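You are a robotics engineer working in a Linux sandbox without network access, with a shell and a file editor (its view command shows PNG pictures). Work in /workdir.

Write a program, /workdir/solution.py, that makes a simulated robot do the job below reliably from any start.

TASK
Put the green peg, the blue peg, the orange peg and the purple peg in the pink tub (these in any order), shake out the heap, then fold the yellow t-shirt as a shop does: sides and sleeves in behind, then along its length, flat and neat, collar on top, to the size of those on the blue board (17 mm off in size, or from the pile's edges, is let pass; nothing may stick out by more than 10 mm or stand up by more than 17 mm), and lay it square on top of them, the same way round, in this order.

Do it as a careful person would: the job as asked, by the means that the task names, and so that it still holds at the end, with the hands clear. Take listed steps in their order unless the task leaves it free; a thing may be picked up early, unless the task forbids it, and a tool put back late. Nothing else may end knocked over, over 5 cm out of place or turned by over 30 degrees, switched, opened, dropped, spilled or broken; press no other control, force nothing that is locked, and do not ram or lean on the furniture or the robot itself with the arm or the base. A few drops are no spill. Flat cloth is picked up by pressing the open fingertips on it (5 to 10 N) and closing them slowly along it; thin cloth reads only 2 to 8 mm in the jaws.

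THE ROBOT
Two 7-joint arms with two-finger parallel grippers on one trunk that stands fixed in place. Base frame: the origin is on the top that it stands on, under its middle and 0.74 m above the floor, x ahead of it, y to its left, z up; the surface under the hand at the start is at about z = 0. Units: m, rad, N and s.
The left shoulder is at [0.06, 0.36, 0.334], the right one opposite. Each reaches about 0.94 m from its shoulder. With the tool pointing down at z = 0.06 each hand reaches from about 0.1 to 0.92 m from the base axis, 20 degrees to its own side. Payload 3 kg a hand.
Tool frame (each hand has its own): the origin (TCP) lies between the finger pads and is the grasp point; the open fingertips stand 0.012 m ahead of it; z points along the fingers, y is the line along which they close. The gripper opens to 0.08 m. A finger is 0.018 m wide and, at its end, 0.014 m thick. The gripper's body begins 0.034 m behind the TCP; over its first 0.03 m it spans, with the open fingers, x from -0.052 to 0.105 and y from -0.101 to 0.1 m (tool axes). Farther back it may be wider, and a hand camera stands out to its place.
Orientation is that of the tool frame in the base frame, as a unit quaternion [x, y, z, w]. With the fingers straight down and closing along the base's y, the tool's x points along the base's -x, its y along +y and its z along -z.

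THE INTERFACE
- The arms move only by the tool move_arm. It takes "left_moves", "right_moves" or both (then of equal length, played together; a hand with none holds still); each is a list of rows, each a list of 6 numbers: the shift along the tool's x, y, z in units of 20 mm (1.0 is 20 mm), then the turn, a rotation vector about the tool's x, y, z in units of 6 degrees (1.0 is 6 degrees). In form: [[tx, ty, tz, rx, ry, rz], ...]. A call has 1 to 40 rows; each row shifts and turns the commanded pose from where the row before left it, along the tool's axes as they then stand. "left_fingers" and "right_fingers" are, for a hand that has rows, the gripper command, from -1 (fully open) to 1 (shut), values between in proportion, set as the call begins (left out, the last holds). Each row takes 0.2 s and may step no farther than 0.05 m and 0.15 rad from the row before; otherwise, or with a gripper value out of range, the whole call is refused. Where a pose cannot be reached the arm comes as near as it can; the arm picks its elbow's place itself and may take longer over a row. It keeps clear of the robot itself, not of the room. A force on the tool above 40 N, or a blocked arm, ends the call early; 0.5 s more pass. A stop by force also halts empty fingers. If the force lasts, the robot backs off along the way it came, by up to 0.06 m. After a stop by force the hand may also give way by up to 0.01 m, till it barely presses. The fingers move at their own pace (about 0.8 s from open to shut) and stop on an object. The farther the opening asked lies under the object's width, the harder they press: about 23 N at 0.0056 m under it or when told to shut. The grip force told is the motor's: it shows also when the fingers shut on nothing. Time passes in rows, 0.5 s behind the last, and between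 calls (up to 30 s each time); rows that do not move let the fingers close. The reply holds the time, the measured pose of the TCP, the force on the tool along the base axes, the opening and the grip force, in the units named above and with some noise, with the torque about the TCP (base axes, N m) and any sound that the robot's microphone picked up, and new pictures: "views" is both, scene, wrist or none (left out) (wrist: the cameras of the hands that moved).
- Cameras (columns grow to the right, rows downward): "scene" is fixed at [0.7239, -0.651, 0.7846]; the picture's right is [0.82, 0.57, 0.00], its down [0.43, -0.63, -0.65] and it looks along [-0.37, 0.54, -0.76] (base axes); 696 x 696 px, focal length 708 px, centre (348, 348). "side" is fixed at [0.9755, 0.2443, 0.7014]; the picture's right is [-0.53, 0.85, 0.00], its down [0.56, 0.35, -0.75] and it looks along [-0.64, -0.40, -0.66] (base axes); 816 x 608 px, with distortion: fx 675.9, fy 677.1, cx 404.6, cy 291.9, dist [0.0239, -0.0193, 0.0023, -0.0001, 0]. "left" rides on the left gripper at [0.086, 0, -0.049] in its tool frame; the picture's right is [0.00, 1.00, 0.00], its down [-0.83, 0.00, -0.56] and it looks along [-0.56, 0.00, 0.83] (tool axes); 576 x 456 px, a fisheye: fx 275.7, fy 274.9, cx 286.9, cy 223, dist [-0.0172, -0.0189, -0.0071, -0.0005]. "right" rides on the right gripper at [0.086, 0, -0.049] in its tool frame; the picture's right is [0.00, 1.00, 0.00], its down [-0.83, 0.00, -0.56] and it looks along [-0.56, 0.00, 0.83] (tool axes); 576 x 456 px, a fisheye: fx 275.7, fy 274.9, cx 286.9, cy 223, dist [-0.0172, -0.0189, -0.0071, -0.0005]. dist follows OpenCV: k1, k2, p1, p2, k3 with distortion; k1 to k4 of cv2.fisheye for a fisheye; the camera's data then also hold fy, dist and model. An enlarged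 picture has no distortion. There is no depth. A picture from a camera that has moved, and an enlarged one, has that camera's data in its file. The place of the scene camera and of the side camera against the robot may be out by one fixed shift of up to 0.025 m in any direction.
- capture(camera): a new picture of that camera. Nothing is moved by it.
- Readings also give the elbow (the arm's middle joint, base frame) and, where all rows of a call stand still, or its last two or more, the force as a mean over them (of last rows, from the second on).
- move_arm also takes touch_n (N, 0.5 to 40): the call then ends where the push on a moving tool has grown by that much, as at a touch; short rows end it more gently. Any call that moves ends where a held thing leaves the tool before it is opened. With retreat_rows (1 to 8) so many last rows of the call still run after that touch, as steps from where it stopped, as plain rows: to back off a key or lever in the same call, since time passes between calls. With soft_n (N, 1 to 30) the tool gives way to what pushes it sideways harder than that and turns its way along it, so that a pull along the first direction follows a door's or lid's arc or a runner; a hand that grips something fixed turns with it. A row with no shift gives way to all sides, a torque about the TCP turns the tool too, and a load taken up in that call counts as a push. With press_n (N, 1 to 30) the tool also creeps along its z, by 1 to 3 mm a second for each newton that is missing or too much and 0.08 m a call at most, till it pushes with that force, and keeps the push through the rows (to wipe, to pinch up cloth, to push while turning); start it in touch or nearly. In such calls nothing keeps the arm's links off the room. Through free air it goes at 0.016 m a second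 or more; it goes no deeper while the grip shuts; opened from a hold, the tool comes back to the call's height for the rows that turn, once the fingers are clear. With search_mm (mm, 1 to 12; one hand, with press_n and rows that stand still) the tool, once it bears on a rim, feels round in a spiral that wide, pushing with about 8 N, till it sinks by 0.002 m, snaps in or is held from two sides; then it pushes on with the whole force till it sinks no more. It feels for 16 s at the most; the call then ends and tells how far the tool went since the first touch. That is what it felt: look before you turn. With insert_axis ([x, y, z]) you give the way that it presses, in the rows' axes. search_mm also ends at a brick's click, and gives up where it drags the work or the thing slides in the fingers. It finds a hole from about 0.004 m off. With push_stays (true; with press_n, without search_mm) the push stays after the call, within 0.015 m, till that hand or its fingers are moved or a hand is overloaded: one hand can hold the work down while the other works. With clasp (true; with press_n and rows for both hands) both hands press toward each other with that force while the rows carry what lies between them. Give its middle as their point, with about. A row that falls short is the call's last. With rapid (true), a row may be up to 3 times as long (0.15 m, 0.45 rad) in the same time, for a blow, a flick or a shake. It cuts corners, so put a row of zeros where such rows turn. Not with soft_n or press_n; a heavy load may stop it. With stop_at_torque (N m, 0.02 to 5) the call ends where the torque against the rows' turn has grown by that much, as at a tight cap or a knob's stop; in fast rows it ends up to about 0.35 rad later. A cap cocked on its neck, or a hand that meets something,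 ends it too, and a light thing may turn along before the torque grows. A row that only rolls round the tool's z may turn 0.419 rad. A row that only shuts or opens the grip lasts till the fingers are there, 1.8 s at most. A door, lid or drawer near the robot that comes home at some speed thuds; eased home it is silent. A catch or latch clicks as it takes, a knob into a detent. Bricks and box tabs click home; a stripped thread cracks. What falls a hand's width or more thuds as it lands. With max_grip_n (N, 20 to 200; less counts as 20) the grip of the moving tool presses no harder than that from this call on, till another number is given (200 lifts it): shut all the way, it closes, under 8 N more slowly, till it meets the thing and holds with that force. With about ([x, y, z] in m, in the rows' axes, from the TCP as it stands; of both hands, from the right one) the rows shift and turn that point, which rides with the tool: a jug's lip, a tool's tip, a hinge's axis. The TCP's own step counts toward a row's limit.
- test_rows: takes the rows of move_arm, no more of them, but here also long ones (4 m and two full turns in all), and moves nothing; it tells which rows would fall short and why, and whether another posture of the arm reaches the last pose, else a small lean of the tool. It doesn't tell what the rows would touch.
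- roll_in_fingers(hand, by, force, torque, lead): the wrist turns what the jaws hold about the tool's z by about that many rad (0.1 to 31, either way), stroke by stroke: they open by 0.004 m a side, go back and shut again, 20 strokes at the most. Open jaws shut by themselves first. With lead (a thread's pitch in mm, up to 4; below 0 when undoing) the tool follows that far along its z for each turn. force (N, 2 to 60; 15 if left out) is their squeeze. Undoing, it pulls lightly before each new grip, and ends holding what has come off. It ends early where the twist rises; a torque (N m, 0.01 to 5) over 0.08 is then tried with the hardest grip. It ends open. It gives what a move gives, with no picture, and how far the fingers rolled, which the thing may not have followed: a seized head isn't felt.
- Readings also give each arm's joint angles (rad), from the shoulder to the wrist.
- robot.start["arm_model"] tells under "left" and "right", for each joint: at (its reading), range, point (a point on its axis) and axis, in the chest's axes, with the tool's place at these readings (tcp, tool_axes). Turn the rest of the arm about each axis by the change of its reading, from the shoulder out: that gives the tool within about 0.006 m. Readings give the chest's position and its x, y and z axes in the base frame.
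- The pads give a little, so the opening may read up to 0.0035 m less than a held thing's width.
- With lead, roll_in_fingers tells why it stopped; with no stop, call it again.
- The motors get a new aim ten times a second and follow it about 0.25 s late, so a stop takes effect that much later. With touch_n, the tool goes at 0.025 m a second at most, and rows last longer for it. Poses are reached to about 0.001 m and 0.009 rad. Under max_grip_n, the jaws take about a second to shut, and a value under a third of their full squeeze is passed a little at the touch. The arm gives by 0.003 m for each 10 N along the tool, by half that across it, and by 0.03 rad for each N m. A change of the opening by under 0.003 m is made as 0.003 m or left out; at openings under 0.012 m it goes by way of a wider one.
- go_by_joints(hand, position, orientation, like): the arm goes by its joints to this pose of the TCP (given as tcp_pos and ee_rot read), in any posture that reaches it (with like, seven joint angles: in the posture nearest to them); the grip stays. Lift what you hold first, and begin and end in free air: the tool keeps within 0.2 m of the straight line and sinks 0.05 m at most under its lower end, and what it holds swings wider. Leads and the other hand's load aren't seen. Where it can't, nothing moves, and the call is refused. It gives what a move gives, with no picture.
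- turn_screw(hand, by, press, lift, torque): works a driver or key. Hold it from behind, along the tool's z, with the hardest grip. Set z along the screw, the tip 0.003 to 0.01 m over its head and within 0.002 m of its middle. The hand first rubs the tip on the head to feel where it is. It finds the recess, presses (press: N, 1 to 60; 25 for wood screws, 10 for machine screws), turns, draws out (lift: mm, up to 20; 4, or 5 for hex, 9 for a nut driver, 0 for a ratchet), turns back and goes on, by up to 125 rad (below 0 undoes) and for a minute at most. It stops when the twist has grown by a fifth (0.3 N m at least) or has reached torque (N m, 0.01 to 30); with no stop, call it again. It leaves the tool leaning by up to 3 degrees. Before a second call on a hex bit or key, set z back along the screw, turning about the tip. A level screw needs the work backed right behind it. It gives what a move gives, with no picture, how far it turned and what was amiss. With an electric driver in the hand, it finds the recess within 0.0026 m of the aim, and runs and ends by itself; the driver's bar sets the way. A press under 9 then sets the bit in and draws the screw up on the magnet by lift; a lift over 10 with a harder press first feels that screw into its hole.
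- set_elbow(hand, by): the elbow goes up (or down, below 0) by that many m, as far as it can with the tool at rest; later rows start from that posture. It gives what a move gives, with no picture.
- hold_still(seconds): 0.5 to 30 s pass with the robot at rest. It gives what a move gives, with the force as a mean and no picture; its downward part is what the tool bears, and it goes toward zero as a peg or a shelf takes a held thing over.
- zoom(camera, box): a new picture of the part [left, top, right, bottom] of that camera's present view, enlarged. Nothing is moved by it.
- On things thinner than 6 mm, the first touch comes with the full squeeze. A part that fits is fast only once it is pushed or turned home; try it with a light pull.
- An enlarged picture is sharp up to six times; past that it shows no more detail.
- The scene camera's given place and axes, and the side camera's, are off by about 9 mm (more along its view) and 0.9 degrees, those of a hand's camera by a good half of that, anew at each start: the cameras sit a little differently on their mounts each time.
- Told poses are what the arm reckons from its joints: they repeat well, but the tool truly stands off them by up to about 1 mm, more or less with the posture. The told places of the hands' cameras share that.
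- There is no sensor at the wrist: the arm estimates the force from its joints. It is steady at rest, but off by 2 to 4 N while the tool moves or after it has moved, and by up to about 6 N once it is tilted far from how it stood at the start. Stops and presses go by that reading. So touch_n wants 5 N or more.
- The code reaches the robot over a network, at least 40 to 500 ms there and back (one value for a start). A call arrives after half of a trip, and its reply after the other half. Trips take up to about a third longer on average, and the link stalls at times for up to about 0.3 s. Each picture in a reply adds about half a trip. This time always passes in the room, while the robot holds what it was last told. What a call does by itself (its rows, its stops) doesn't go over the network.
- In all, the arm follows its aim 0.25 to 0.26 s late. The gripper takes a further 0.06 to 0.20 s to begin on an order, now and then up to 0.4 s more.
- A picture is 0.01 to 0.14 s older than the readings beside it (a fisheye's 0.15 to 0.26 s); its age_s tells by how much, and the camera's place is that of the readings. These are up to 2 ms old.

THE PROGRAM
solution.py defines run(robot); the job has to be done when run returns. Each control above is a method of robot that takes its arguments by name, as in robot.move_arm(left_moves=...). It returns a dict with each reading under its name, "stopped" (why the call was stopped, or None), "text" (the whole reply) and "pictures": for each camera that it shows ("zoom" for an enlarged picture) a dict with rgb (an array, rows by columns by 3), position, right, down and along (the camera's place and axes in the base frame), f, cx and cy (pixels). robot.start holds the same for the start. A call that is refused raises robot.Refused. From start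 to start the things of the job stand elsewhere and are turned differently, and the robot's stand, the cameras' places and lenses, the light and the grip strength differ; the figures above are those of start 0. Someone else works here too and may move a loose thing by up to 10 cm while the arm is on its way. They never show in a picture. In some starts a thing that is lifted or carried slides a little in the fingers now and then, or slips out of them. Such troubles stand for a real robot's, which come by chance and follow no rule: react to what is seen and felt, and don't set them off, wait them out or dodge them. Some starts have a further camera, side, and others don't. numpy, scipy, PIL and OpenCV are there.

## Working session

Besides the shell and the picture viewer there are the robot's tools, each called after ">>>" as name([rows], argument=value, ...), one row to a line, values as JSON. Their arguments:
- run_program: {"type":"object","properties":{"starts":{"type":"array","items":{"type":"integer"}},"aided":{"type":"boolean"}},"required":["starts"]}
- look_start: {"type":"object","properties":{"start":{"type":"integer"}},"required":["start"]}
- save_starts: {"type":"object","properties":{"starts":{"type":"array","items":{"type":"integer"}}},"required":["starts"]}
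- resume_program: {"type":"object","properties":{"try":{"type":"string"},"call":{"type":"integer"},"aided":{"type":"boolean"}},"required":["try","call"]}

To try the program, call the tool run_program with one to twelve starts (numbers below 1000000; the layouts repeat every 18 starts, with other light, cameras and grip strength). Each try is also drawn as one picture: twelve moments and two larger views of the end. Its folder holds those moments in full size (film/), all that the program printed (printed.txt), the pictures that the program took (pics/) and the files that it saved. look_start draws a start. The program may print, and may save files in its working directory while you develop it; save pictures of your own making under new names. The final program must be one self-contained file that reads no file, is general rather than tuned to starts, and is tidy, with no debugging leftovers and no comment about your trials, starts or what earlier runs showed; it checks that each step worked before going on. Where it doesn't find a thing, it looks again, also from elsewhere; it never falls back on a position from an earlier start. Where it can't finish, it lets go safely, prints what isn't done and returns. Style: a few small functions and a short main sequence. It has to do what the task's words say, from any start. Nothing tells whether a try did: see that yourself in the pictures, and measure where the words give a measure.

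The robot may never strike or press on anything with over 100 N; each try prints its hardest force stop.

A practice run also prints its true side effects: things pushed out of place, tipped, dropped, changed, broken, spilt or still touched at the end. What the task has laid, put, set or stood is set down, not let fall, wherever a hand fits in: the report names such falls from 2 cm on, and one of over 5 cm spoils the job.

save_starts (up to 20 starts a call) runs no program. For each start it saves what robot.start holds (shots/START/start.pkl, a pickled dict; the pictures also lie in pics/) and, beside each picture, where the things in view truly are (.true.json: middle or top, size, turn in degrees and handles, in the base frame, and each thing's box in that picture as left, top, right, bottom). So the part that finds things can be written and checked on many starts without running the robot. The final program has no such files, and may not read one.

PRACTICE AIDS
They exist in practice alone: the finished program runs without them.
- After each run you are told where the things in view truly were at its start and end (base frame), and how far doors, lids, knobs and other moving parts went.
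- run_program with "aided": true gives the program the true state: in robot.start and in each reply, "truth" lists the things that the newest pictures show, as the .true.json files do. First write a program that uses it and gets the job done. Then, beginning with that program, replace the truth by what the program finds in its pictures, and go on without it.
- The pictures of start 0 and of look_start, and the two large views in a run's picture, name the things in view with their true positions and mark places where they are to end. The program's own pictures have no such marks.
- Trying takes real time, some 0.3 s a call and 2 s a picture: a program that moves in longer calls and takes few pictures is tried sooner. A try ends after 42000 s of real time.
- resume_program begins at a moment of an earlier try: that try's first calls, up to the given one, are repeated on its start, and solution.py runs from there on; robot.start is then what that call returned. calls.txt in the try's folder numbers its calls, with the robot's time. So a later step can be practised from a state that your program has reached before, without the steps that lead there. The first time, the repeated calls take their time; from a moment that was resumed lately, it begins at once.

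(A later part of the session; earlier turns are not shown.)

```bash
cd /workdir; ls; ls src dev runs; wc -l src/*; cat dev/mk.sh
```

```text
__pycache__
dev
pics
runs
shots
solution.py
src
start0
dev:
cal.py
chroma.py
colstat.py
dry.py
e2.py
e3.py
e4.py
e5.py
e6.py
e7.py
e8.py
ed.py
fake.py
fk7.py
geo.py
lab0.py
lay.py
lib0.py
lib1.py
log.py
looks.py
maps.pkl
maps.py
mk.sh
o1.txt
o2.txt
p.out
sheet.py
src_v4
synth.py
t_ap.py
t_arm.py
t_cal.py
t_cal2.py
t_fit.py
t_fit2.py
t_fit3.py
t_gen.py
t_lay.py
t_looks.py
t_map.py
t_or.py
t_site.py
t_strip.py
t_tab.py
use.py
v
x1.py
x2.py
x3.py
x4.py

runs:
002_start0
003_start0
004_start18
004_start21
004_start22
004_start23
004_start26
004_start29
004_start31
004_start35
005_start0
005_start18
005_start36
005_start54
005_start72
005_start90
006_start0
006_start18
006_start36
006_start54
006_start72
006_start90
007_start0
007_start18
007_start36
007_start54
007_start72
007_start90
008_start0
009_start36
010_start108
010_start109
010_start110
010_start111
010_start112
010_start113
010_start114
010_start115
010_start116
010_start117
010_start119
010_start120
011_start126
011_start127
011_start128
011_start132
011_start133
011_start135
012_start144
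012_start146
012_start147
012_start149
012_start150
012_start153
013_start162
013_start164
013_start165
013_start167
013_start168
013_start171
014_start162
014_start164
014_start165
014_start167
014_start168
014_start171
015_start162
015_start164
015_start165
015_start167
015_start171
015_start173
016_start162
016_start171
017_start162
017_start163
017_start164
017_start165
017_start166
017_start167

src:
p1_core.py
p2_eyes.py
p3_things.py
p4_work.py
p5_pegs.py
p6_cloth.py
  260 src/p1_core.py
  135 src/p2_eyes.py
   90 src/p3_things.py
  131 src/p4_work.py
  105 src/p5_pegs.py
  317 src/p6_cloth.py
 1038 total
#!/bin/bash
# mk.sh [dev files...] : build solution.py
cd /workdir; cat src/p[0-9]_*.py > solution.py; for f in "$@"; do cat dev/$f.py >> solution.py; done; python3 -m py_compile solution.py && wc -l solution.py
```

```bash
cd /workdir; cat src/p1_core.py
```

```text
"""Put four pegs in a tub, shake out a t-shirt, fold it and lay it on a pile.

A pose is [x, y, z, yaw, pitch, roll] (m, degrees). With no pitch or roll the fingers point down and close along
yaw + 90, and the hand's camera looks toward yaw; a positive pitch raises the camera's side.
"""
import itertools
import re
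from collections import namedtuple

import cv2
import numpy as np
from scipy import ndimage
from scipy.optimize import least_squares
from scipy.spatial.transform import Rotation

HANDS = ("left", "right")
SHOULDER = {"left": np.array([0.06, 0.36, 0.334]), "right": np.array([0.06, -0.36, 0.334])}
WRIST_MIDDLE = {"left": -47, "right": 45}  # yaw, from the arm's bearing, in the middle of the last joint's range
PARK = {"left": np.array([0.3, 0.66, 0.32, 0, 0, 0]), "right": np.array([0.38, -0.58, 0.32, 15, 0, 0])}
DOWN = Rotation.from_quat([0, 1, 0, 0])
LENS = np.array([0.086, 0, -0.049])
TRAVEL_Z = 0.15
# Spheres (x, y, z, radius; tool frame) that enclose a gripper and its wrist.
HAND_SPHERES = np.array([[0, y, -0.066, 0.04] for y in (-0.07, -0.025, 0.025, 0.07)]
                        + [[0, 0, z, 0.055] for z in (-0.13, -0.19, -0.25)]
                        + [[0, y, -0.01, 0.025] for y in (-0.025, 0.025)]
                        + [[0.08, 0, -0.06, 0.035], [-0.028, 0, -0.055, 0.03], [-0.058, 0, -0.13, 0.04]])
# The mast and the arms' bases as upright posts with round tops: x, y, height, radius.
POSTS = np.array([[0, 0, 0.05, 0.055], [0, 0, 0.9, 0.03]]
                 + [[0.06, y, *size] for y in (0.36, -0.36) for size in ((0.1, 0.108), (0.36, 0.075))])
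# Points on the underside of a gripper's body and camera.
UNDERSIDE = np.array([[x, y, -0.034] for x in (-0.022, 0.022) for y in np.linspace(-0.101, 0.101, 11)]
                     + [[x, y, -0.06] for x in (-0.032, 0.032) for y in np.linspace(-0.101, 0.101, 5)]
                     + [[x, y, -0.034] for x in (-0.052, 0.05, 0.08, 0.105) for y in (-0.022, 0.022)])
FINGERS = np.array([[x, y, 0.004] for x in (-0.009, 0.009) for y in (-0.03, 0, 0.03)])


class Trouble(Exception):
    """A step did not go as planned."""


# ---------------------------------------------------------------- geometry

def heading(degrees):
    return np.stack([np.cos(np.radians(degrees)), np.sin(np.radians(degrees))], -1)


def bearing(vector):
    return np.degrees(np.arctan2(vector[..., 1], vector[..., 0]))


def wrap(degrees):
    return (degrees + 180) % 360 - 180


def norm(vectors):
    return np.linalg.norm(vectors, axis=-1)


def unit(vectors):
    return vectors / (norm(vectors)[..., None] + 1e-12)


def pose_at(xy, z, yaw=0.0, pitch=0.0, roll=0.0):
    return np.array([xy[0], xy[1], z, yaw, pitch, roll], float)


def raised(pose, z):
    return pose_at(pose, z, *pose[3:])


def rotation(poses):
    return Rotation.from_euler("ZYX", poses[..., 3:], degrees=True) * DOWN


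def on_tool(poses, points):
    """Base coordinates of points that ride with the tool, for each pose."""
    return poses[:, None, :3] + np.einsum("nij,kj->nki", rotation(poses).as_matrix(), points)


def wrist_turn(hand, poses):
    """How far the last joint stands from the middle of its range."""
    return poses[..., 3] - bearing(poses[..., :2] - SHOULDER[hand][:2]) - WRIST_MIDDLE[hand]


def unwound(hand, pose):
    """The same pose with its yaw counted within the last joint's range."""
    turn = wrist_turn(hand, pose)
    return pose + [0, 0, 0, wrap(turn) - turn, 0, 0]


def arm_joints(hand, poses):
    """With the elbow up: the wrist's centre and the elbow, from the shoulder, and the last two joints' angles."""
    frames = rotation(poses).as_matrix()
    axis = frames[..., 2]
    flange = poses[:, :3] - 0.207 * axis - SHOULDER[hand]
    forearm = unit(flange * [1, 1, 0]) - [0, 0, 0.6]
    for _ in range(3):
        offset = unit(forearm - axis * np.sum(forearm * axis, 1, keepdims=True))
        wrist = flange - 0.088 * offset
        along = np.clip((norm(wrist) ** 2 - 0.0476) / (2 * norm(wrist)), -0.32, 0.32)[:, None]
        up = unit([0, 0, 1] - unit(wrist) * unit(wrist)[:, 2:])
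        elbow = unit(wrist) * along + up * np.sqrt(0.3266 ** 2 - along ** 2)
        forearm = unit(wrist - elbow)
        forearm = unit(forearm + 0.215 * np.cross(np.cross(up, unit(wrist)), forearm))
    turn = -bearing(-np.einsum("ni,nij->nj", offset, frames)[:, :2] * [1, -1]) - WRIST_MIDDLE[hand]
    turn = wrist_turn(hand, poses) + wrap(turn - wrist_turn(hand, poses))
    return wrist, elbow, np.degrees(np.arccos(np.sum(forearm * axis, 1))), turn


def reach_margin(hand, poses):
    """About how many metres the poses lie inside what the arm reaches."""
    wrist, _, bend, turn = arm_joints(hand, poses)
    return np.min([norm(wrist) - 0.215, 0.7 - norm(wrist), (bend - 12) / 500, (155 - abs(turn)) / 500], 0)


def arm_spheres(hand, poses):
    """Centres and radii of spheres round the hand and the forearm."""
    wrist, elbow = arm_joints(hand, poses)[:2]
    forearm = SHOULDER[hand] + wrist[:, None] + np.linspace(0, 1, 5)[:, None] * (elbow - wrist)[:, None]
    return (np.concatenate([on_tool(poses, HAND_SPHERES[:, :3]), forearm], 1),
            np.concatenate([HAND_SPHERES[:, 3], [0.075] * 5]))


def arms_apart(paths):
    """The distance between the two arms at each step of their paths."""
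    (left, left_radii), (right, right_radii) = (arm_spheres(hand, paths[hand]) for hand in HANDS)
    squares = norm(left)[..., None] ** 2 + norm(right)[:, None] ** 2 - 2 * left @ right.swapaxes(1, 2)
    return (np.sqrt(abs(squares)) - left_radii[:, None] - right_radii).min((1, 2))


def body_margin(poses):
    """The distance of a gripper from the mast and from the arms' bases."""
    centres = on_tool(poses, HAND_SPHERES[:, :3])[:, :, None]
    offsets = centres - np.concatenate([np.broadcast_to(POSTS[:, :2], centres.shape[:2] + (len(POSTS), 2)),
                                        np.minimum(centres[..., 2:], POSTS[:, 2:3])], -1)
    return (norm(offsets) - POSTS[:, 3] - HAND_SPHERES[:, 3:]).min((1, 2))


def part(ways, first, last=None):
    return {hand: way[first:last] for hand, way in ways.items()}


def interpolate(waypoints, step=0.048, turn=0.145):
    """Rows for each hand from its first waypoint through the others, the hands keeping time."""
    rows = {hand: [] for hand in waypoints}
    for legs in zip(*(zip(way[:-1], way[1:]) for way in waypoints.values())):
        need = max(max(norm(b[:3] - a[:3]) / step, np.radians(np.hypot(*(b - a)[4:]) + abs(b[3] - a[3])) / turn)
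                   for a, b in legs)
        for hand, (a, b) in zip(waypoints, legs):
            rows[hand] += list(np.linspace(a, b, max(1, int(np.ceil(need))) + 1)[1:])
    return {hand: np.array(path) for hand, path in rows.items()}


def swing(hand, start, end):
    """Waypoints through free air: up, round the shoulder, and down."""
    a, b = (np.r_[norm(p[:2] - SHOULDER[hand][:2]), bearing(p[:2] - SHOULDER[hand][:2]), max(p[2], TRAVEL_Z), p[3:]]
            for p in (start, end))
    arc = [pose_at(SHOULDER[hand][:2] + p[0] * heading(p[1]), *p[2:]) for p in np.linspace(a, b, 3)]
    return [start] + arc + [end]


def camera_at(hand, position, yaw, pitch=22):
    """The pose that puts the hand's camera at a position."""
    pose = pose_at(position, position[2], yaw, pitch)
    pose[:3] -= rotation(pose).apply(LENS)
    return unwound(hand, pose)


# ---------------------------------------------------------------- moving

class Arms:
    """The robot's two arms; every move is checked before and after."""

    def __init__(self, robot):
        self.robot, self.state, self.table = robot, robot.start, None

    def pose(self, hand):
        angles = (Rotation.from_quat(self.state[hand + "_ee_rot"]) * DOWN.inv()).as_euler("ZYX", degrees=True)
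        return unwound(hand, np.r_[self.state[hand + "_tcp_pos"], angles])

    def opening(self, hand):
        return self.state[hand + "_finger_gap"]

    def clear(self, paths):
        """Whether the arms stay apart, or at least come no closer than they are."""
        count = len(next(iter(paths.values())))
        now = {hand: self.pose(hand)[None] for hand in HANDS}
        both = {hand: paths.get(hand, now[hand].repeat(count, 0)) for hand in HANDS}
        return arms_apart(both).min() > min(0.015, arms_apart(now)[0] - 0.003)

    def rows(self, paths):
        """Paths of poses as the robot's rows."""
        rows = {}
        for hand, path in paths.items():
            poses = np.vstack([self.pose(hand), path])
            turns = rotation(poses)
            shifts = turns[:-1].inv().apply(np.diff(poses[:, :3], axis=0)) / 0.02
            rows[hand + "_moves"] = np.c_[shifts, (turns[:-1].inv() * turns[1:]).as_rotvec(True) / 6].tolist()
        return rows

    def shortfall(self, waypoints):
        """By how much the arms would fall short of waypoints; nothing moves."""
        paths = interpolate({hand: [self.pose(hand), *way] for hand, way in waypoints.items()}, 0.3, 0.8)
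        reply = self.robot.test_rows(**self.rows(part(paths, 0, 40)))
        return max([float(m) + 0.1 * float(rad) for m, rad in re.findall(r"by ([\d.]+) m and ([\d.]+) rad", reply["text"])], default=0)

    def play(self, paths, opening=None, views="none", **options):
        """Run rows of poses, past any that are just out of reach; raise Trouble where the arms don't get there."""
        while True:
            if not self.clear(paths):
                raise Trouble("the arms would meet")
            count = len(next(iter(paths.values())))
            fingers = {hand + "_fingers": float(np.clip(1 - opening / 0.04, -1, 1)) for hand in paths if opening is not None}
            try:
                self.state = self.robot.move_arm(**self.rows(part(paths, 0, 40)), **fingers, **options,
                                                 views=views if count <= 40 else "none")
            except self.robot.Refused as refusal:
                raise Trouble(f"a move was refused: {refusal}")
            if self.state["stopped"]:
                if "touch_n" in options:
                    return
                raise Trouble(f"a move was stopped: {self.state['stopped']}")
            done = min([int(row) for row in re.findall(r"as far as the arm can: row (\d+)", self.state["text"])] + [count, 40])
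            miss = max(norm(self.pose(hand)[:3] - path[done - 1, :3]) for hand, path in paths.items())
            if miss > (0.012 if done == count and "press_n" not in options else 0.04):
                raise Trouble("a place is out of reach")
            if done == count:
                return
            paths = interpolate({hand: [self.pose(hand), *path[done:]] for hand, path in paths.items()}, 0.0499, 0.149)

    def follow(self, waypoints, step=0.048, **options):
        """Go through waypoints, rising where a gripper's body would meet something."""
        paths = interpolate({hand: [self.pose(hand), *way] for hand, way in waypoints.items()}, step)
        for path in paths.values():
            path[:, 2] -= self.table.headroom(path).clip(None, 0) if self.table else 0
        self.play(interpolate({hand: [self.pose(hand), *path] for hand, path in paths.items()}, 0.049, 0.148), **options)

    def shut(self, hands, sink=0.0, **options):
        """Shut the fingers and wait for their grip; gives the openings."""
        for depth in (sink, 0, 0):
            self.play({hand: self.pose(hand) - [[0, 0, depth, 0, 0, 0]] * np.ones((2, 1)) for hand in hands}, opening=0, **options)
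            if min(self.state[hand + "_grip_force"] for hand in hands) > 10:
                break
        return [self.opening(hand) for hand in hands]

    def travel(self, goals, **options):
        """Take empty hands through free air, together or else one after the other."""
        ways = {hand: swing(hand, self.pose(hand), goal) for hand, goal in goals.items()}
        for waits in [None, *ways]:
            timed = {hand: way if waits is None else [way[0]] * 4 + way if hand == waits else way + [way[-1]] * 4
                     for hand, way in ways.items()}
            timed = {hand: way + [way[-1]] for hand, way in timed.items()}
            paths = interpolate(timed)
            if self.clear(paths):
                return self.play(paths, **options)
        if all(goal is PARK[hand] for hand, goal in goals.items()):
            raise Trouble("the arms are in each other's way")
        self.travel(PARK)
        self.follow({hand: swing(hand, self.pose(hand), goal) + [goal] for hand, goal in goals.items()}, **options)
```

```bash
cd /workdir; cat src/p2_eyes.py src/p3_things.py
```

```text
# ---------------------------------------------------------------- seeing

CELL = 0.002
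# Each colour as a range of directions (degrees) and of distances from the table's own colour, in log chroma.
COLOURS = {"table": (0, 360, 0, 0.17), "yellow": (80, 135, 0.2, 9), "green": (140, 195, 0.25, 9),
           "orange": (15, 78, 0.19, 9), "blue": (195, 255, 0.6, 9), "purple": (258, 310, 0.3, 9),
           "pink": (262, 325, 0.24, 0.8), "board": (200, 240, 0.56, 0.9), "white": (205, 250, 0.3, 0.55)}


class View:
    """One picture from a hand's camera."""

    def __init__(self, eyes, hand, picture, tool):
        self.eyes, self.hand, self.picture, self.tool = eyes, hand, picture, tool
        light = np.log(cv2.GaussianBlur(picture["rgb"].astype("f4"), (0, 0), 0.7) + 8)
        self.grey, chroma = light.mean(2), -np.diff(light, axis=2)
        if hand not in eyes.table_colour:
            wood = chroma[(chroma.min(2) > 0.12) & (np.ptp(chroma, axis=2) < 0.3)]
            eyes.table_colour[hand] = np.median(wood, 0)
        self.chroma = (chroma - eyes.table_colour[hand]).astype("f4")

    def mount(self, error=None):
        """The camera's place and axes, put right by the error of its mount."""
        error = self.eyes.error[self.hand] if error is None else error
        axes = np.array([self.picture[name] for name in ("right", "down", "along")])
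        return (self.picture["position"] + self.tool.apply(error[:3]),
                Rotation.from_rotvec(self.tool.apply(error[3:])).apply(axes))

    def pixels(self, points):
        """Where points show in the picture; far outside it where the fingers hide them."""
        position, axes = self.mount()
        x, y, z = np.moveaxis((points - position) @ axes.T, -1, 0)
        scale, picture = 1 / np.maximum(z, 1e-3), self.picture
        if "dist" in picture:
            angle = np.arctan2(np.hypot(x, y), z)
            scale = angle * np.polyval([*picture["dist"][::-1], 1], angle ** 2) / (np.hypot(x, y) + 1e-9)
        pixels = np.stack([picture["cx"] + picture["f"] * scale * x,
                           picture["cy"] + picture.get("fy", picture["f"]) * scale * y], -1)
        return np.where(((y < 0.27 * z) & (z > 0.55 * np.hypot(x, y)))[..., None], pixels, -99).astype("f4")

    def sample(self, layer, grid, z):
        """A layer of the picture as it falls on a grid of places at one height; NaN where unseen."""
        pixels = self.pixels(np.dstack([grid, np.full(grid.shape[:2], z)]))
        return cv2.remap(layer, pixels, None, cv2.INTER_LINEAR, borderValue=(np.nan,) * 4)

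    def shows(self, grid, z, *colours):
        """1 where one of the colours shows on the grid, 0 where none does, NaN where unseen."""
        chroma = self.sample(self.chroma, grid, z)
        hue, strength = bearing(chroma) % 360, norm(chroma)
        found = [(hue >= a) & (hue <= b) & (strength >= low) & (strength < high)
                 for a, b, low, high in map(COLOURS.get, colours)]
        return np.where(np.isnan(strength), np.nan, np.any(found, 0))


def grid_about(middle, half, yaw=0.0, cell=CELL):
    """Places on the table round a point; rows run along yaw, columns to its left."""
    along, across = (np.arange(-round(h / cell), round(h / cell) + 1) * cell for h in np.broadcast_to(half, 2))
    return np.asarray(middle) + along[:, None, None] * heading(yaw) + across[None, :, None] * heading(yaw + 90)


TABLE = grid_about([0.5, 0], [0.62, 1.0], cell=0.003)


def disc(radius):
    return cv2.getStructuringElement(cv2.MORPH_ELLIPSE, (2 * radius + 1,) * 2)


def opened(mask, radius):
    return cv2.morphologyEx(mask.astype("u1"), cv2.MORPH_OPEN, disc(radius)) > 0


def closed(mask, radius):
    return cv2.morphologyEx(mask.astype("u1"), cv2.MORPH_CLOSE, disc(radius)) > 0


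def blobs(mask, least=1):
    """The connected parts of a mask with at least so many cells, the largest first."""
    count, labels, stats, _ = cv2.connectedComponentsWithStats(mask.astype("u1"))
    return [labels == i for i in sorted(range(1, count), key=lambda i: -stats[i, 4]) if stats[i, 4] >= least]


def box_round(points):
    """The smallest rectangle round points: middle, (length, width), and the bearing of its length."""
    middle, size, yaw = cv2.minAreaRect(points.astype("f4"))
    return np.array(middle), np.array(sorted(size)[::-1]), yaw if size[0] >= size[1] else yaw + 90


class Eyes:
    """The two hand cameras."""

    def __init__(self):
        self.error = {hand: np.zeros(6) for hand in HANDS}
        self.table_colour = {}

    def view(self, state, hand, name=None):
        return View(self, hand, state["pictures"][name or hand], Rotation.from_quat(state[hand + "_ee_rot"]))

    def calibrate(self, sightings):
        """Find the mounts' errors from (view, name, place) sightings of pegs that lie still."""
        rays = []
        for view, name, place in sightings:
            position, axes = view.mount()
            rays.append(axes @ (np.r_[place, PEG_Z] - position))
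        names = np.array([name for _, name, _ in sightings])

        def misses(values):
            errors, places = dict(zip(HANDS, values.reshape(2, 6) * MOUNT_PLAY)), []
            for (view, _, _), ray in zip(sightings, rays):
                position, axes = view.mount(errors[view.hand])
                way = ray @ axes
                places.append(position[:2] + way[:2] * (PEG_Z - position[2]) / way[2])
            places, weights = np.array(places), 1 / (0.0005 + 0.003 * norm(np.array(rays)))
            for name in set(names):
                places[names == name] -= np.average(places[names == name], 0, weights[names == name] ** 2)
            return np.r_[(places * weights[:, None]).ravel(), values]

        self.error = dict(zip(HANDS, least_squares(misses, np.zeros(12), loss="soft_l1").x.reshape(2, 6) * MOUNT_PLAY))


PEG_Z = 0.013
MOUNT_PLAY = np.array([0.004] * 3 + [0.007] * 3)


def pegs_in(view, colour, grid):
    """Middle and bearing of all that looks like a peg of that colour on the bare table."""
    seen, table, found = view.shows(grid, PEG_Z, colour), view.shows(grid, PEG_Z, "table") == 1, []
    cell = norm(grid[1, 0] - grid[0, 0])
    for blob in blobs(closed(seen == 1, 1), 0.0005 / cell ** 2):
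        middle, (length, width), _ = box_round(grid[blob])
        rim = (cv2.dilate(blob.astype("u1"), disc(round(0.012 / cell))) > 0) & ~blob
        if 0.052 < length < 0.095 and 0.011 < width < 0.048 and table[rim].mean() > 0.35 and not np.isnan(seen[rim]).any():
            found.append((grid[blob].mean(0), bearing(np.linalg.eigh(np.cov(grid[blob].T))[1][:, 1])))
    return found


# ---------------------------------------------------------------- the things on the table

def covered(views, grid, z, *colours):
    """The cells where some view shows one of the colours."""
    return np.any([opened(view.shows(grid, z, *colours) == 1, 1) for view in views], 0)


def agreed(views, grid, heights, *colours):
    """The cells that are seen, and where no view shows anything but these colours at any of the heights."""
    seen = np.array([view.shows(grid, z, *colours) for view in views for z in heights])
    return (seen == 1).any(0) & (seen != 0).all(0)


def inside(grid, middle, size, yaw):
    return (abs((grid - middle) @ heading(np.array([yaw, yaw + 90])).T) < np.asarray(size) / 2).all(-1)


def hull(mask):
    return cv2.fillConvexPoly(np.zeros(mask.shape, "u1"), cv2.convexHull(cv2.findNonZero(mask.astype("u1"))), 1) > 0


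class Table:
    """Where cloth may lie, and how high things stand."""

    def __init__(self, views, underside):
        self.underside = underside
        seen = np.array([view.shows(TABLE, 0, "table", "yellow") for view in views])
        top = inside(TABLE, *box_round(TABLE[blobs(opened((seen == 1).sum(0) > 0.4 * (seen >= 0).sum(0), 4))[0]]))
        bare = closed(covered(views, TABLE, 0, "table", "yellow") & top, 5)
        tall = opened(~bare & ~covered(views, TABLE, 0.045, "table", "yellow") & top, 6)
        self.room = (ndimage.distance_transform_edt(bare) - ndimage.distance_transform_edt(~bare)) * 0.003
        self.height = 0.062 * (cv2.dilate(tall.astype("u1"), disc(3)) > 0)

    def mark(self, pile):
        self.height[inside(TABLE, pile.middle, pile.size + 0.07, pile.yaw)] = 0.008
        self.height[inside(TABLE, pile.middle, pile.size + 0.02, pile.yaw)] = pile.top

    @staticmethod
    def read(layer, points):
        return ndimage.map_coordinates(layer, np.moveaxis(points[..., :2] - TABLE[0, 0], -1, 0) / 0.003, order=1, mode="nearest")

    def headroom(self, poses):
        """How far a gripper's body stays over what is under it."""
        points = on_tool(poses, self.underside)
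        return (points[..., 2] - self.read(self.height, points)).min(1)


def find_tub(views, grid=TABLE):
    """The tub's middle and the bearing of a side."""
    for blob in blobs(opened(closed(covered(views, grid, 0.03, "pink"), 2), 4), 500)[:1]:
        near = grid_about(grid[blob].mean(0), 0.13)
        layers = [view.shows(near, z, "pink") for view in views for z in (0.012, 0.052)]
        outlines = [blobs(opened(closed(layer == 1, 2), 3), 1500)[:1]
                    for layer in layers if not np.isnan(layer[norm(near - near[65, 65]) < 0.08]).any()]
        outlines = [hull(found[0]) for found in outlines if found]
        if outlines:
            body = np.mean(outlines, 0) > 0.8
            if body.any():
                middle, size, yaw = box_round(near[body])
                if 0.085 < size[1] and size[0] < 0.135:
                    return middle, yaw
    return None


class Pile:
    """The folded shirts: middle, size (length, width), top, and the bearing from collar to fold."""

    top = 0.052

    def __init__(self, views):
        boards = [box_round(TABLE[blob]) for blob in blobs(closed(covered(views, TABLE, 0.008, "board"), 5), 500)]
        boards = [board for board in boards if 0.22 < board[1][0] < 0.32 and 0.18 < board[1][1] < 0.27]
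        if not boards:
            raise Trouble("the blue board isn't in sight")
        middle, size, yaw = boards[0]
        grid = grid_about(middle, size / 2 + 0.01, yaw)
        views = [view for view in views if not np.isnan(view.shows(grid, 0.04, "table")).any()]
        if not views:
            raise Trouble("the pile isn't in full view")
        view = min(views, key=lambda view: norm(view.mount()[0][:2] - middle) - 0.2 * ("dist" not in view.picture))
        shirts = blobs(opened(view.shows(grid, 0.04, "table", "board") == 0, 5))[0]
        spread = grid[shirts] @ heading(np.array([yaw, yaw + 90])).T
        low, high = np.percentile(spread, [0.3, 99.7], 0)
        self.middle, self.size = (low + high) / 2 @ heading(np.array([yaw, yaw + 90])), high - low
        face = view.sample(view.grey, grid_about(self.middle, self.size / 2 * [0.8, 0.6], yaw), 0.048)
        seams = np.nan_to_num(cv2.GaussianBlur(face, (0, 0), 1) - cv2.GaussianBlur(face, (0, 0), 4)) ** 2
        first, last = seams[:len(seams) // 3].mean(), seams[-len(seams) // 3:].mean()
        self.yaw = wrap(yaw if first > last else yaw + 180)
```

```bash
cd /workdir; cat src/p4_work.py src/p5_pegs.py
```

```text
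# ---------------------------------------------------------------- the workplace

Plan = namedtuple("Plan", "ways lack cost")
SURVEY = [{"left": ((0.36, 0.22, 0.70), 0, 18), "right": ((0.36, -0.30, 0.70), 0, 18)},
          {"left": ((0.42, 0.52, 0.50), 20, 22), "right": ((0.46, 0.00, 0.36), 30, 15)},
          {"left": ((0.46, 0.02, 0.36), -30, 15), "right": ((0.33, -0.46, 0.45), -20, 22)},
          {"left": ((0.62, 0.12, 0.42), -180, 20), "right": ((0.46, -0.50, 0.42), 90, 18)},
          {"left": ((0.44, 0.40, 0.45), -90, 12), "right": ((0.66, -0.16, 0.42), 180, 20)}]


def margins(table, paths):
    """For each step of the hands' paths, how far it is from each thing that limits it."""
    limits = [arms_apart(paths) - 0.022] if len(paths) == 2 else []
    for hand, poses in paths.items():
        limits += [reach_margin(hand, poses), body_margin(poses), table.headroom(poses)]
    return np.stack(limits, -1)


def tilted(table, ways, level=(), spare=0.005):
    """Tilt the waypoints as little and as smoothly as lets the arms reach them and keep clear.

    Those numbered in level keep their line of closing and their roll. Also gives the margin that is missing."""
    poses = np.stack(list(ways.values()), 1)
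    count, size = len(poses), 3 * len(ways)
    blend = np.array([np.interp(np.arange(0, count - 0.9, 0.5), range(count), row) for row in np.eye(count)]).T
    samples = np.einsum("sn,nhk->shk", blend, poses)
    held = np.tile([0.06, 0.025, 0.025], (count, len(ways)))
    held[list(level)] = np.tile([2, 0.04, 20], len(ways))
    smooth = np.diff(np.eye(count), axis=0) * 0.004 / (0.015 + norm(np.diff(poses[:, 0, :3], axis=0)))[:, None]
    stiffness = np.vstack([np.diag(held.ravel()), np.kron(smooth, np.eye(size))])

    def lacks(tilts, probes=np.zeros((1, size))):
        probed = np.tile(samples, (len(probes), 1, 1))
        probed[..., 3:] += (blend @ tilts.reshape(count, size) + probes[:, None]).reshape(len(probed), -1, 3)
        return 1000 * (spare - margins(table, dict(zip(ways, probed.swapaxes(0, 1))))).clip(0).reshape(len(probes), len(blend), -1)

    def slopes(tilts):
        probed = lacks(tilts, 0.2 * np.eye(size + 1, size))
        return np.vstack([np.einsum("vsk,sn->sknv", (probed[:-1] - probed[-1]) / 0.2, blend).reshape(-1, tilts.size), stiffness])

    fit = least_squares(lambda tilts: np.r_[lacks(tilts).ravel(), stiffness @ tilts], np.zeros(count * size), slopes,
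                        x_scale=15, ftol=1e-3, max_nfev=60)
    poses[..., 3:] += fit.x.reshape(count, -1, 3)
    return Plan(dict(zip(ways, poses.swapaxes(0, 1))), max(lacks(fit.x).max() / 1000 - spare, 0), fit.cost)


def fitted(table, ways, level=(), spare=0.005):
    """Plans, the best first, for either way round of each hand on waypoints that fix only the line of closing."""
    turned = {}
    for hand, way in ways.items():
        both = [np.array(way), np.array(way) * [1, 1, 1, 1, -1, -1] + [0, 0, 0, 180, 0, 0]]
        both = [way - [0, 0, 0, 360 * np.round(wrist_turn(hand, way).mean() / 360), 0, 0] for way in both]
        turns = [abs(wrist_turn(hand, way)).max() for way in both]
        turned[hand] = [both[i] for i in np.argsort(turns) if turns[i] <= max(175, min(turns))]
    plans = [tilted(table, dict(zip(ways, choice)), level, spare) for choice in itertools.product(*turned.values())]
    return sorted(plans, key=lambda plan: round(plan.cost))


def best_hand(table, way):
    """The hand that follows a way with the most to spare."""
    return min(HANDS, key=lambda hand: fitted(table, {hand: way}, (0,), 0.03)[1])


class Work:
    """The arms, the cameras, and what is known of the table."""

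    def __init__(self, robot):
        self.robot, self.arms, self.eyes = robot, Arms(robot), Eyes()

    @property
    def table(self):
        return self.arms.table

    def survey(self, stations):
        """Pictures from both hands at each station."""
        views = []
        for station in stations:
            self.arms.travel({hand: camera_at(hand, *place) for hand, place in station.items()}, views="wrist")
            views += [self.eyes.view(self.arms.state, hand) for hand in HANDS]
        return views

    def go(self, goals, **options):
        """Take these hands to their goals, and the other one out of the way."""
        self.arms.travel({**PARK, **goals}, **options)

    def look(self, middle, half=0.28, z=0.5):
        """An enlarged picture from over a place."""
        hand = min(HANDS, key=lambda hand: abs(norm(middle - SHOULDER[hand][:2]) - 0.45))
        out = bearing(middle - SHOULDER[hand][:2])
        poses = np.array([camera_at(hand, np.r_[middle + 0.03 * heading(out + turn), z], out + turn)
                          for turn in (0, -30, 30, -60, 60, -90, 90)])
        pose = poses[np.argmax(np.minimum(reach_margin(hand, poses), body_margin(poses)).clip(None, 0.02))]
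        self.go({hand: pose}, views="wrist")
        view = self.eyes.view(self.arms.state, hand)
        rim = view.pixels(np.c_[middle + half * heading(np.arange(0, 360, 15)), np.zeros(24)])
        rim = rim[rim[:, 0] > 0]
        box = [*np.floor(rim.min(0)).astype(int).tolist(), *np.ceil(rim.max(0)).astype(int).tolist()]
        return View(self.eyes, hand, self.robot.zoom(camera=hand, box=box)["pictures"]["zoom"], view.tool)

    def let_go(self):
        """Set what the hands hold down on a free place near by, open them, and raise them."""
        arms = self.arms
        for hand in HANDS:
            pose = arms.pose(hand)
            if self.table and arms.opening(hand) > 0.0012 and arms.state[hand + "_grip_force"] > 5:
                free = TABLE[self.table.room > 0.07]
                pose = pose_at(free[np.argmin(norm(free - pose[:2]))], max(pose[2], 0.1), pose[3])
                arms.follow({hand: [raised(arms.pose(hand), pose[2]), pose, raised(pose, 0.06)]})
                arms.follow({hand: [raised(pose, 0.019)]}, touch_n=8)
            arms.follow({hand: [arms.pose(hand)]}, opening=0.04)
            arms.follow({hand: [raised(arms.pose(hand), max(arms.pose(hand)[2], TRAVEL_Z))]})

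    def approach(self, ways, upright, opening):
        """Fit ways to the room, go to their beginning, and make sure that the arms can follow them."""
        tried = []
        for spare in (0, 0.012, 0.025):
            plan = fitted(self.table, ways, upright, spare)[0]
            try:
                self.go({hand: way[0] for hand, way in plan.items()}, opening=opening)
            except Trouble:
                continue
            tried.append((self.arms.shortfall(plan), plan))
            if tried[-1][0] < 0.004:
                return plan
        shortfall, plan = min(tried, key=lambda entry: entry[0], default=(1, None))
        if shortfall > 0.03:
            raise Trouble("there is no room for the hands")
        self.go({hand: way[0] for hand, way in plan.items()}, opening=opening)
        return plan


# ---------------------------------------------------------------- the pegs

PEGS = ("green", "blue", "orange", "purple")


def sightings_of(views, colour):
    """The sightings (view, middle, bearing) of a peg at the place that most views agree on."""
    found = [(view, *peg) for view in views for peg in pegs_in(view, colour, TABLE)]
    groups = [[other for other in found if norm(other[1] - one[1]) < 0.03] for one in reversed(found)]
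    return max(groups, key=len, default=[])


def loose_pegs(views):
    """Middle and bearing of each peg on the table, from the nearest view."""
    seen = {colour: sightings_of(views, colour) for colour in PEGS}
    return {colour: min(found, key=lambda s: norm(s[0].mount()[0][:2] - s[1]))[1:] for colour, found in seen.items() if found}


def peg_ways(work, peg, tub, slot):
    """For the hand that does it best: over the peg, at it, up, over the tub, and in it."""
    (middle, along), (centre, side) = peg, tub
    across = side + 45 + 90 * (slot // 2)
    place, plans = centre + heading(across) * (0.016, -0.016)[slot % 2], []
    for hand, turn in itertools.product(HANDS, (0, -180)):
        yaw = along + (across - 90 - along) % 180 + turn
        way = [pose_at(middle, z, along) for z in (0.09, 0.018, 0.11)] + [pose_at(place, z, yaw) for z in (0.14, (0.03, 0.042)[slot // 2])]
        plan, lack = fitted(work.table, {hand: way}, upright=(0, 1, 4))
        plans.append((lack + 1e-5 * abs(yaw - along), hand, plan[hand]))
    return min(plans, key=lambda entry: entry[0])[1:]


def take_peg(work, colour, peg, tub, slot):
    """Look at a peg from close by and pick it up; gives the hand and its way."""
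    arms = work.arms
    for looks in range(4):
        hand, way = peg_ways(work, peg, tub, slot)
        if looks and norm(arms.pose(hand)[:3] - way[0][:3]) < 0.012:
            break
        work.go({hand: way[0]}, opening=0.04, views="wrist")
        found = pegs_in(work.eyes.view(arms.state, hand), colour, grid_about(peg[0], 0.17))
        if not found:
            raise Trouble(f"the {colour} peg has gone from its place")
        peg = found[0]
    arms.follow({hand: [way[0], raised(way[1], 0.04)]})
    arms.follow({hand: [way[1]]}, touch_n=10)
    if arms.pose(hand)[2] > way[1, 2] + 0.006:
        raise Trouble(f"something is in the way of the {colour} peg")
    if not 0.012 < arms.shut([hand])[0] < 0.024:
        raise Trouble(f"the {colour} peg isn't in the fingers")
    arms.follow({hand: [way[2]]})
    return hand, way


def tub_under(work, hand, over, tub):
    """Look at the tub from over its place, from higher up if it isn't there."""
    for ahead, z in ((0.07, 0.16), (0.1, 0.32), (0.03, 0.42)):
        pose = pose_at(tub[0] + ahead * heading(over[3]), z, *over[3:])
        pose = tilted(work.table, {hand: [pose]}, (), 0)[0][hand][0]
        work.arms.follow({hand: [pose, pose]}, views="wrist")
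        seen = find_tub([work.eyes.view(work.arms.state, hand)], grid_about(tub[0], 0.25))
        if seen:
            return seen[0], tub[1] + wrap(4 * (seen[1] - tub[1])) / 4
    raise Trouble("the tub has gone from its place")


def put_peg(work, colour, peg, tub, slot):
    """Move one peg into the tub; gives where the tub was seen."""
    arms = work.arms
    hand, way = take_peg(work, colour, peg, tub, slot)
    seen = tub_under(work, hand, way[3], tub)
    place = way[4] + [*(seen[0] - tub[0]), 0, seen[1] - tub[1], 0, 0]
    arms.follow({hand: [raised(place, 0.1), raised(place, 0.08)]})
    if arms.opening(hand) < 0.012:
        raise Trouble(f"the {colour} peg has slipped out")
    arms.follow({hand: [place]}, touch_n=8)
    if arms.pose(hand)[2] > 0.06:
        raise Trouble("the tub has gone from its place")
    arms.follow({hand: [arms.pose(hand)]}, opening=arms.opening(hand) + 0.008)
    arms.follow({hand: [raised(place, TRAVEL_Z)]})
    return seen


def put_pegs_away(work):
    """Put the pegs in the tub; gives the last views of the table."""
    views = work.survey(SURVEY)
    work.eyes.calibrate([(view, colour, middle) for colour in PEGS for view, middle, _ in sightings_of(views, colour)])
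    placed, loose = set(), loose_pegs(views)
    for _ in range(5):
        work.arms.table, tub = Table(views, UNDERSIDE), find_tub(views)
        for colour, peg in loose.items() if tub else ():
            try:
                tub = put_peg(work, colour, peg, tub, len(placed))
                placed.add(colour)
            except Trouble as trouble:
                print(f"Looking again: {trouble}.")
                work.let_go()
                break
        views = work.survey(SURVEY[2::-1] if len(placed) == len(PEGS) else SURVEY[::-1])
        loose = loose_pegs(views)
        placed -= set(loose)
        if not loose:
            break
    return views
```

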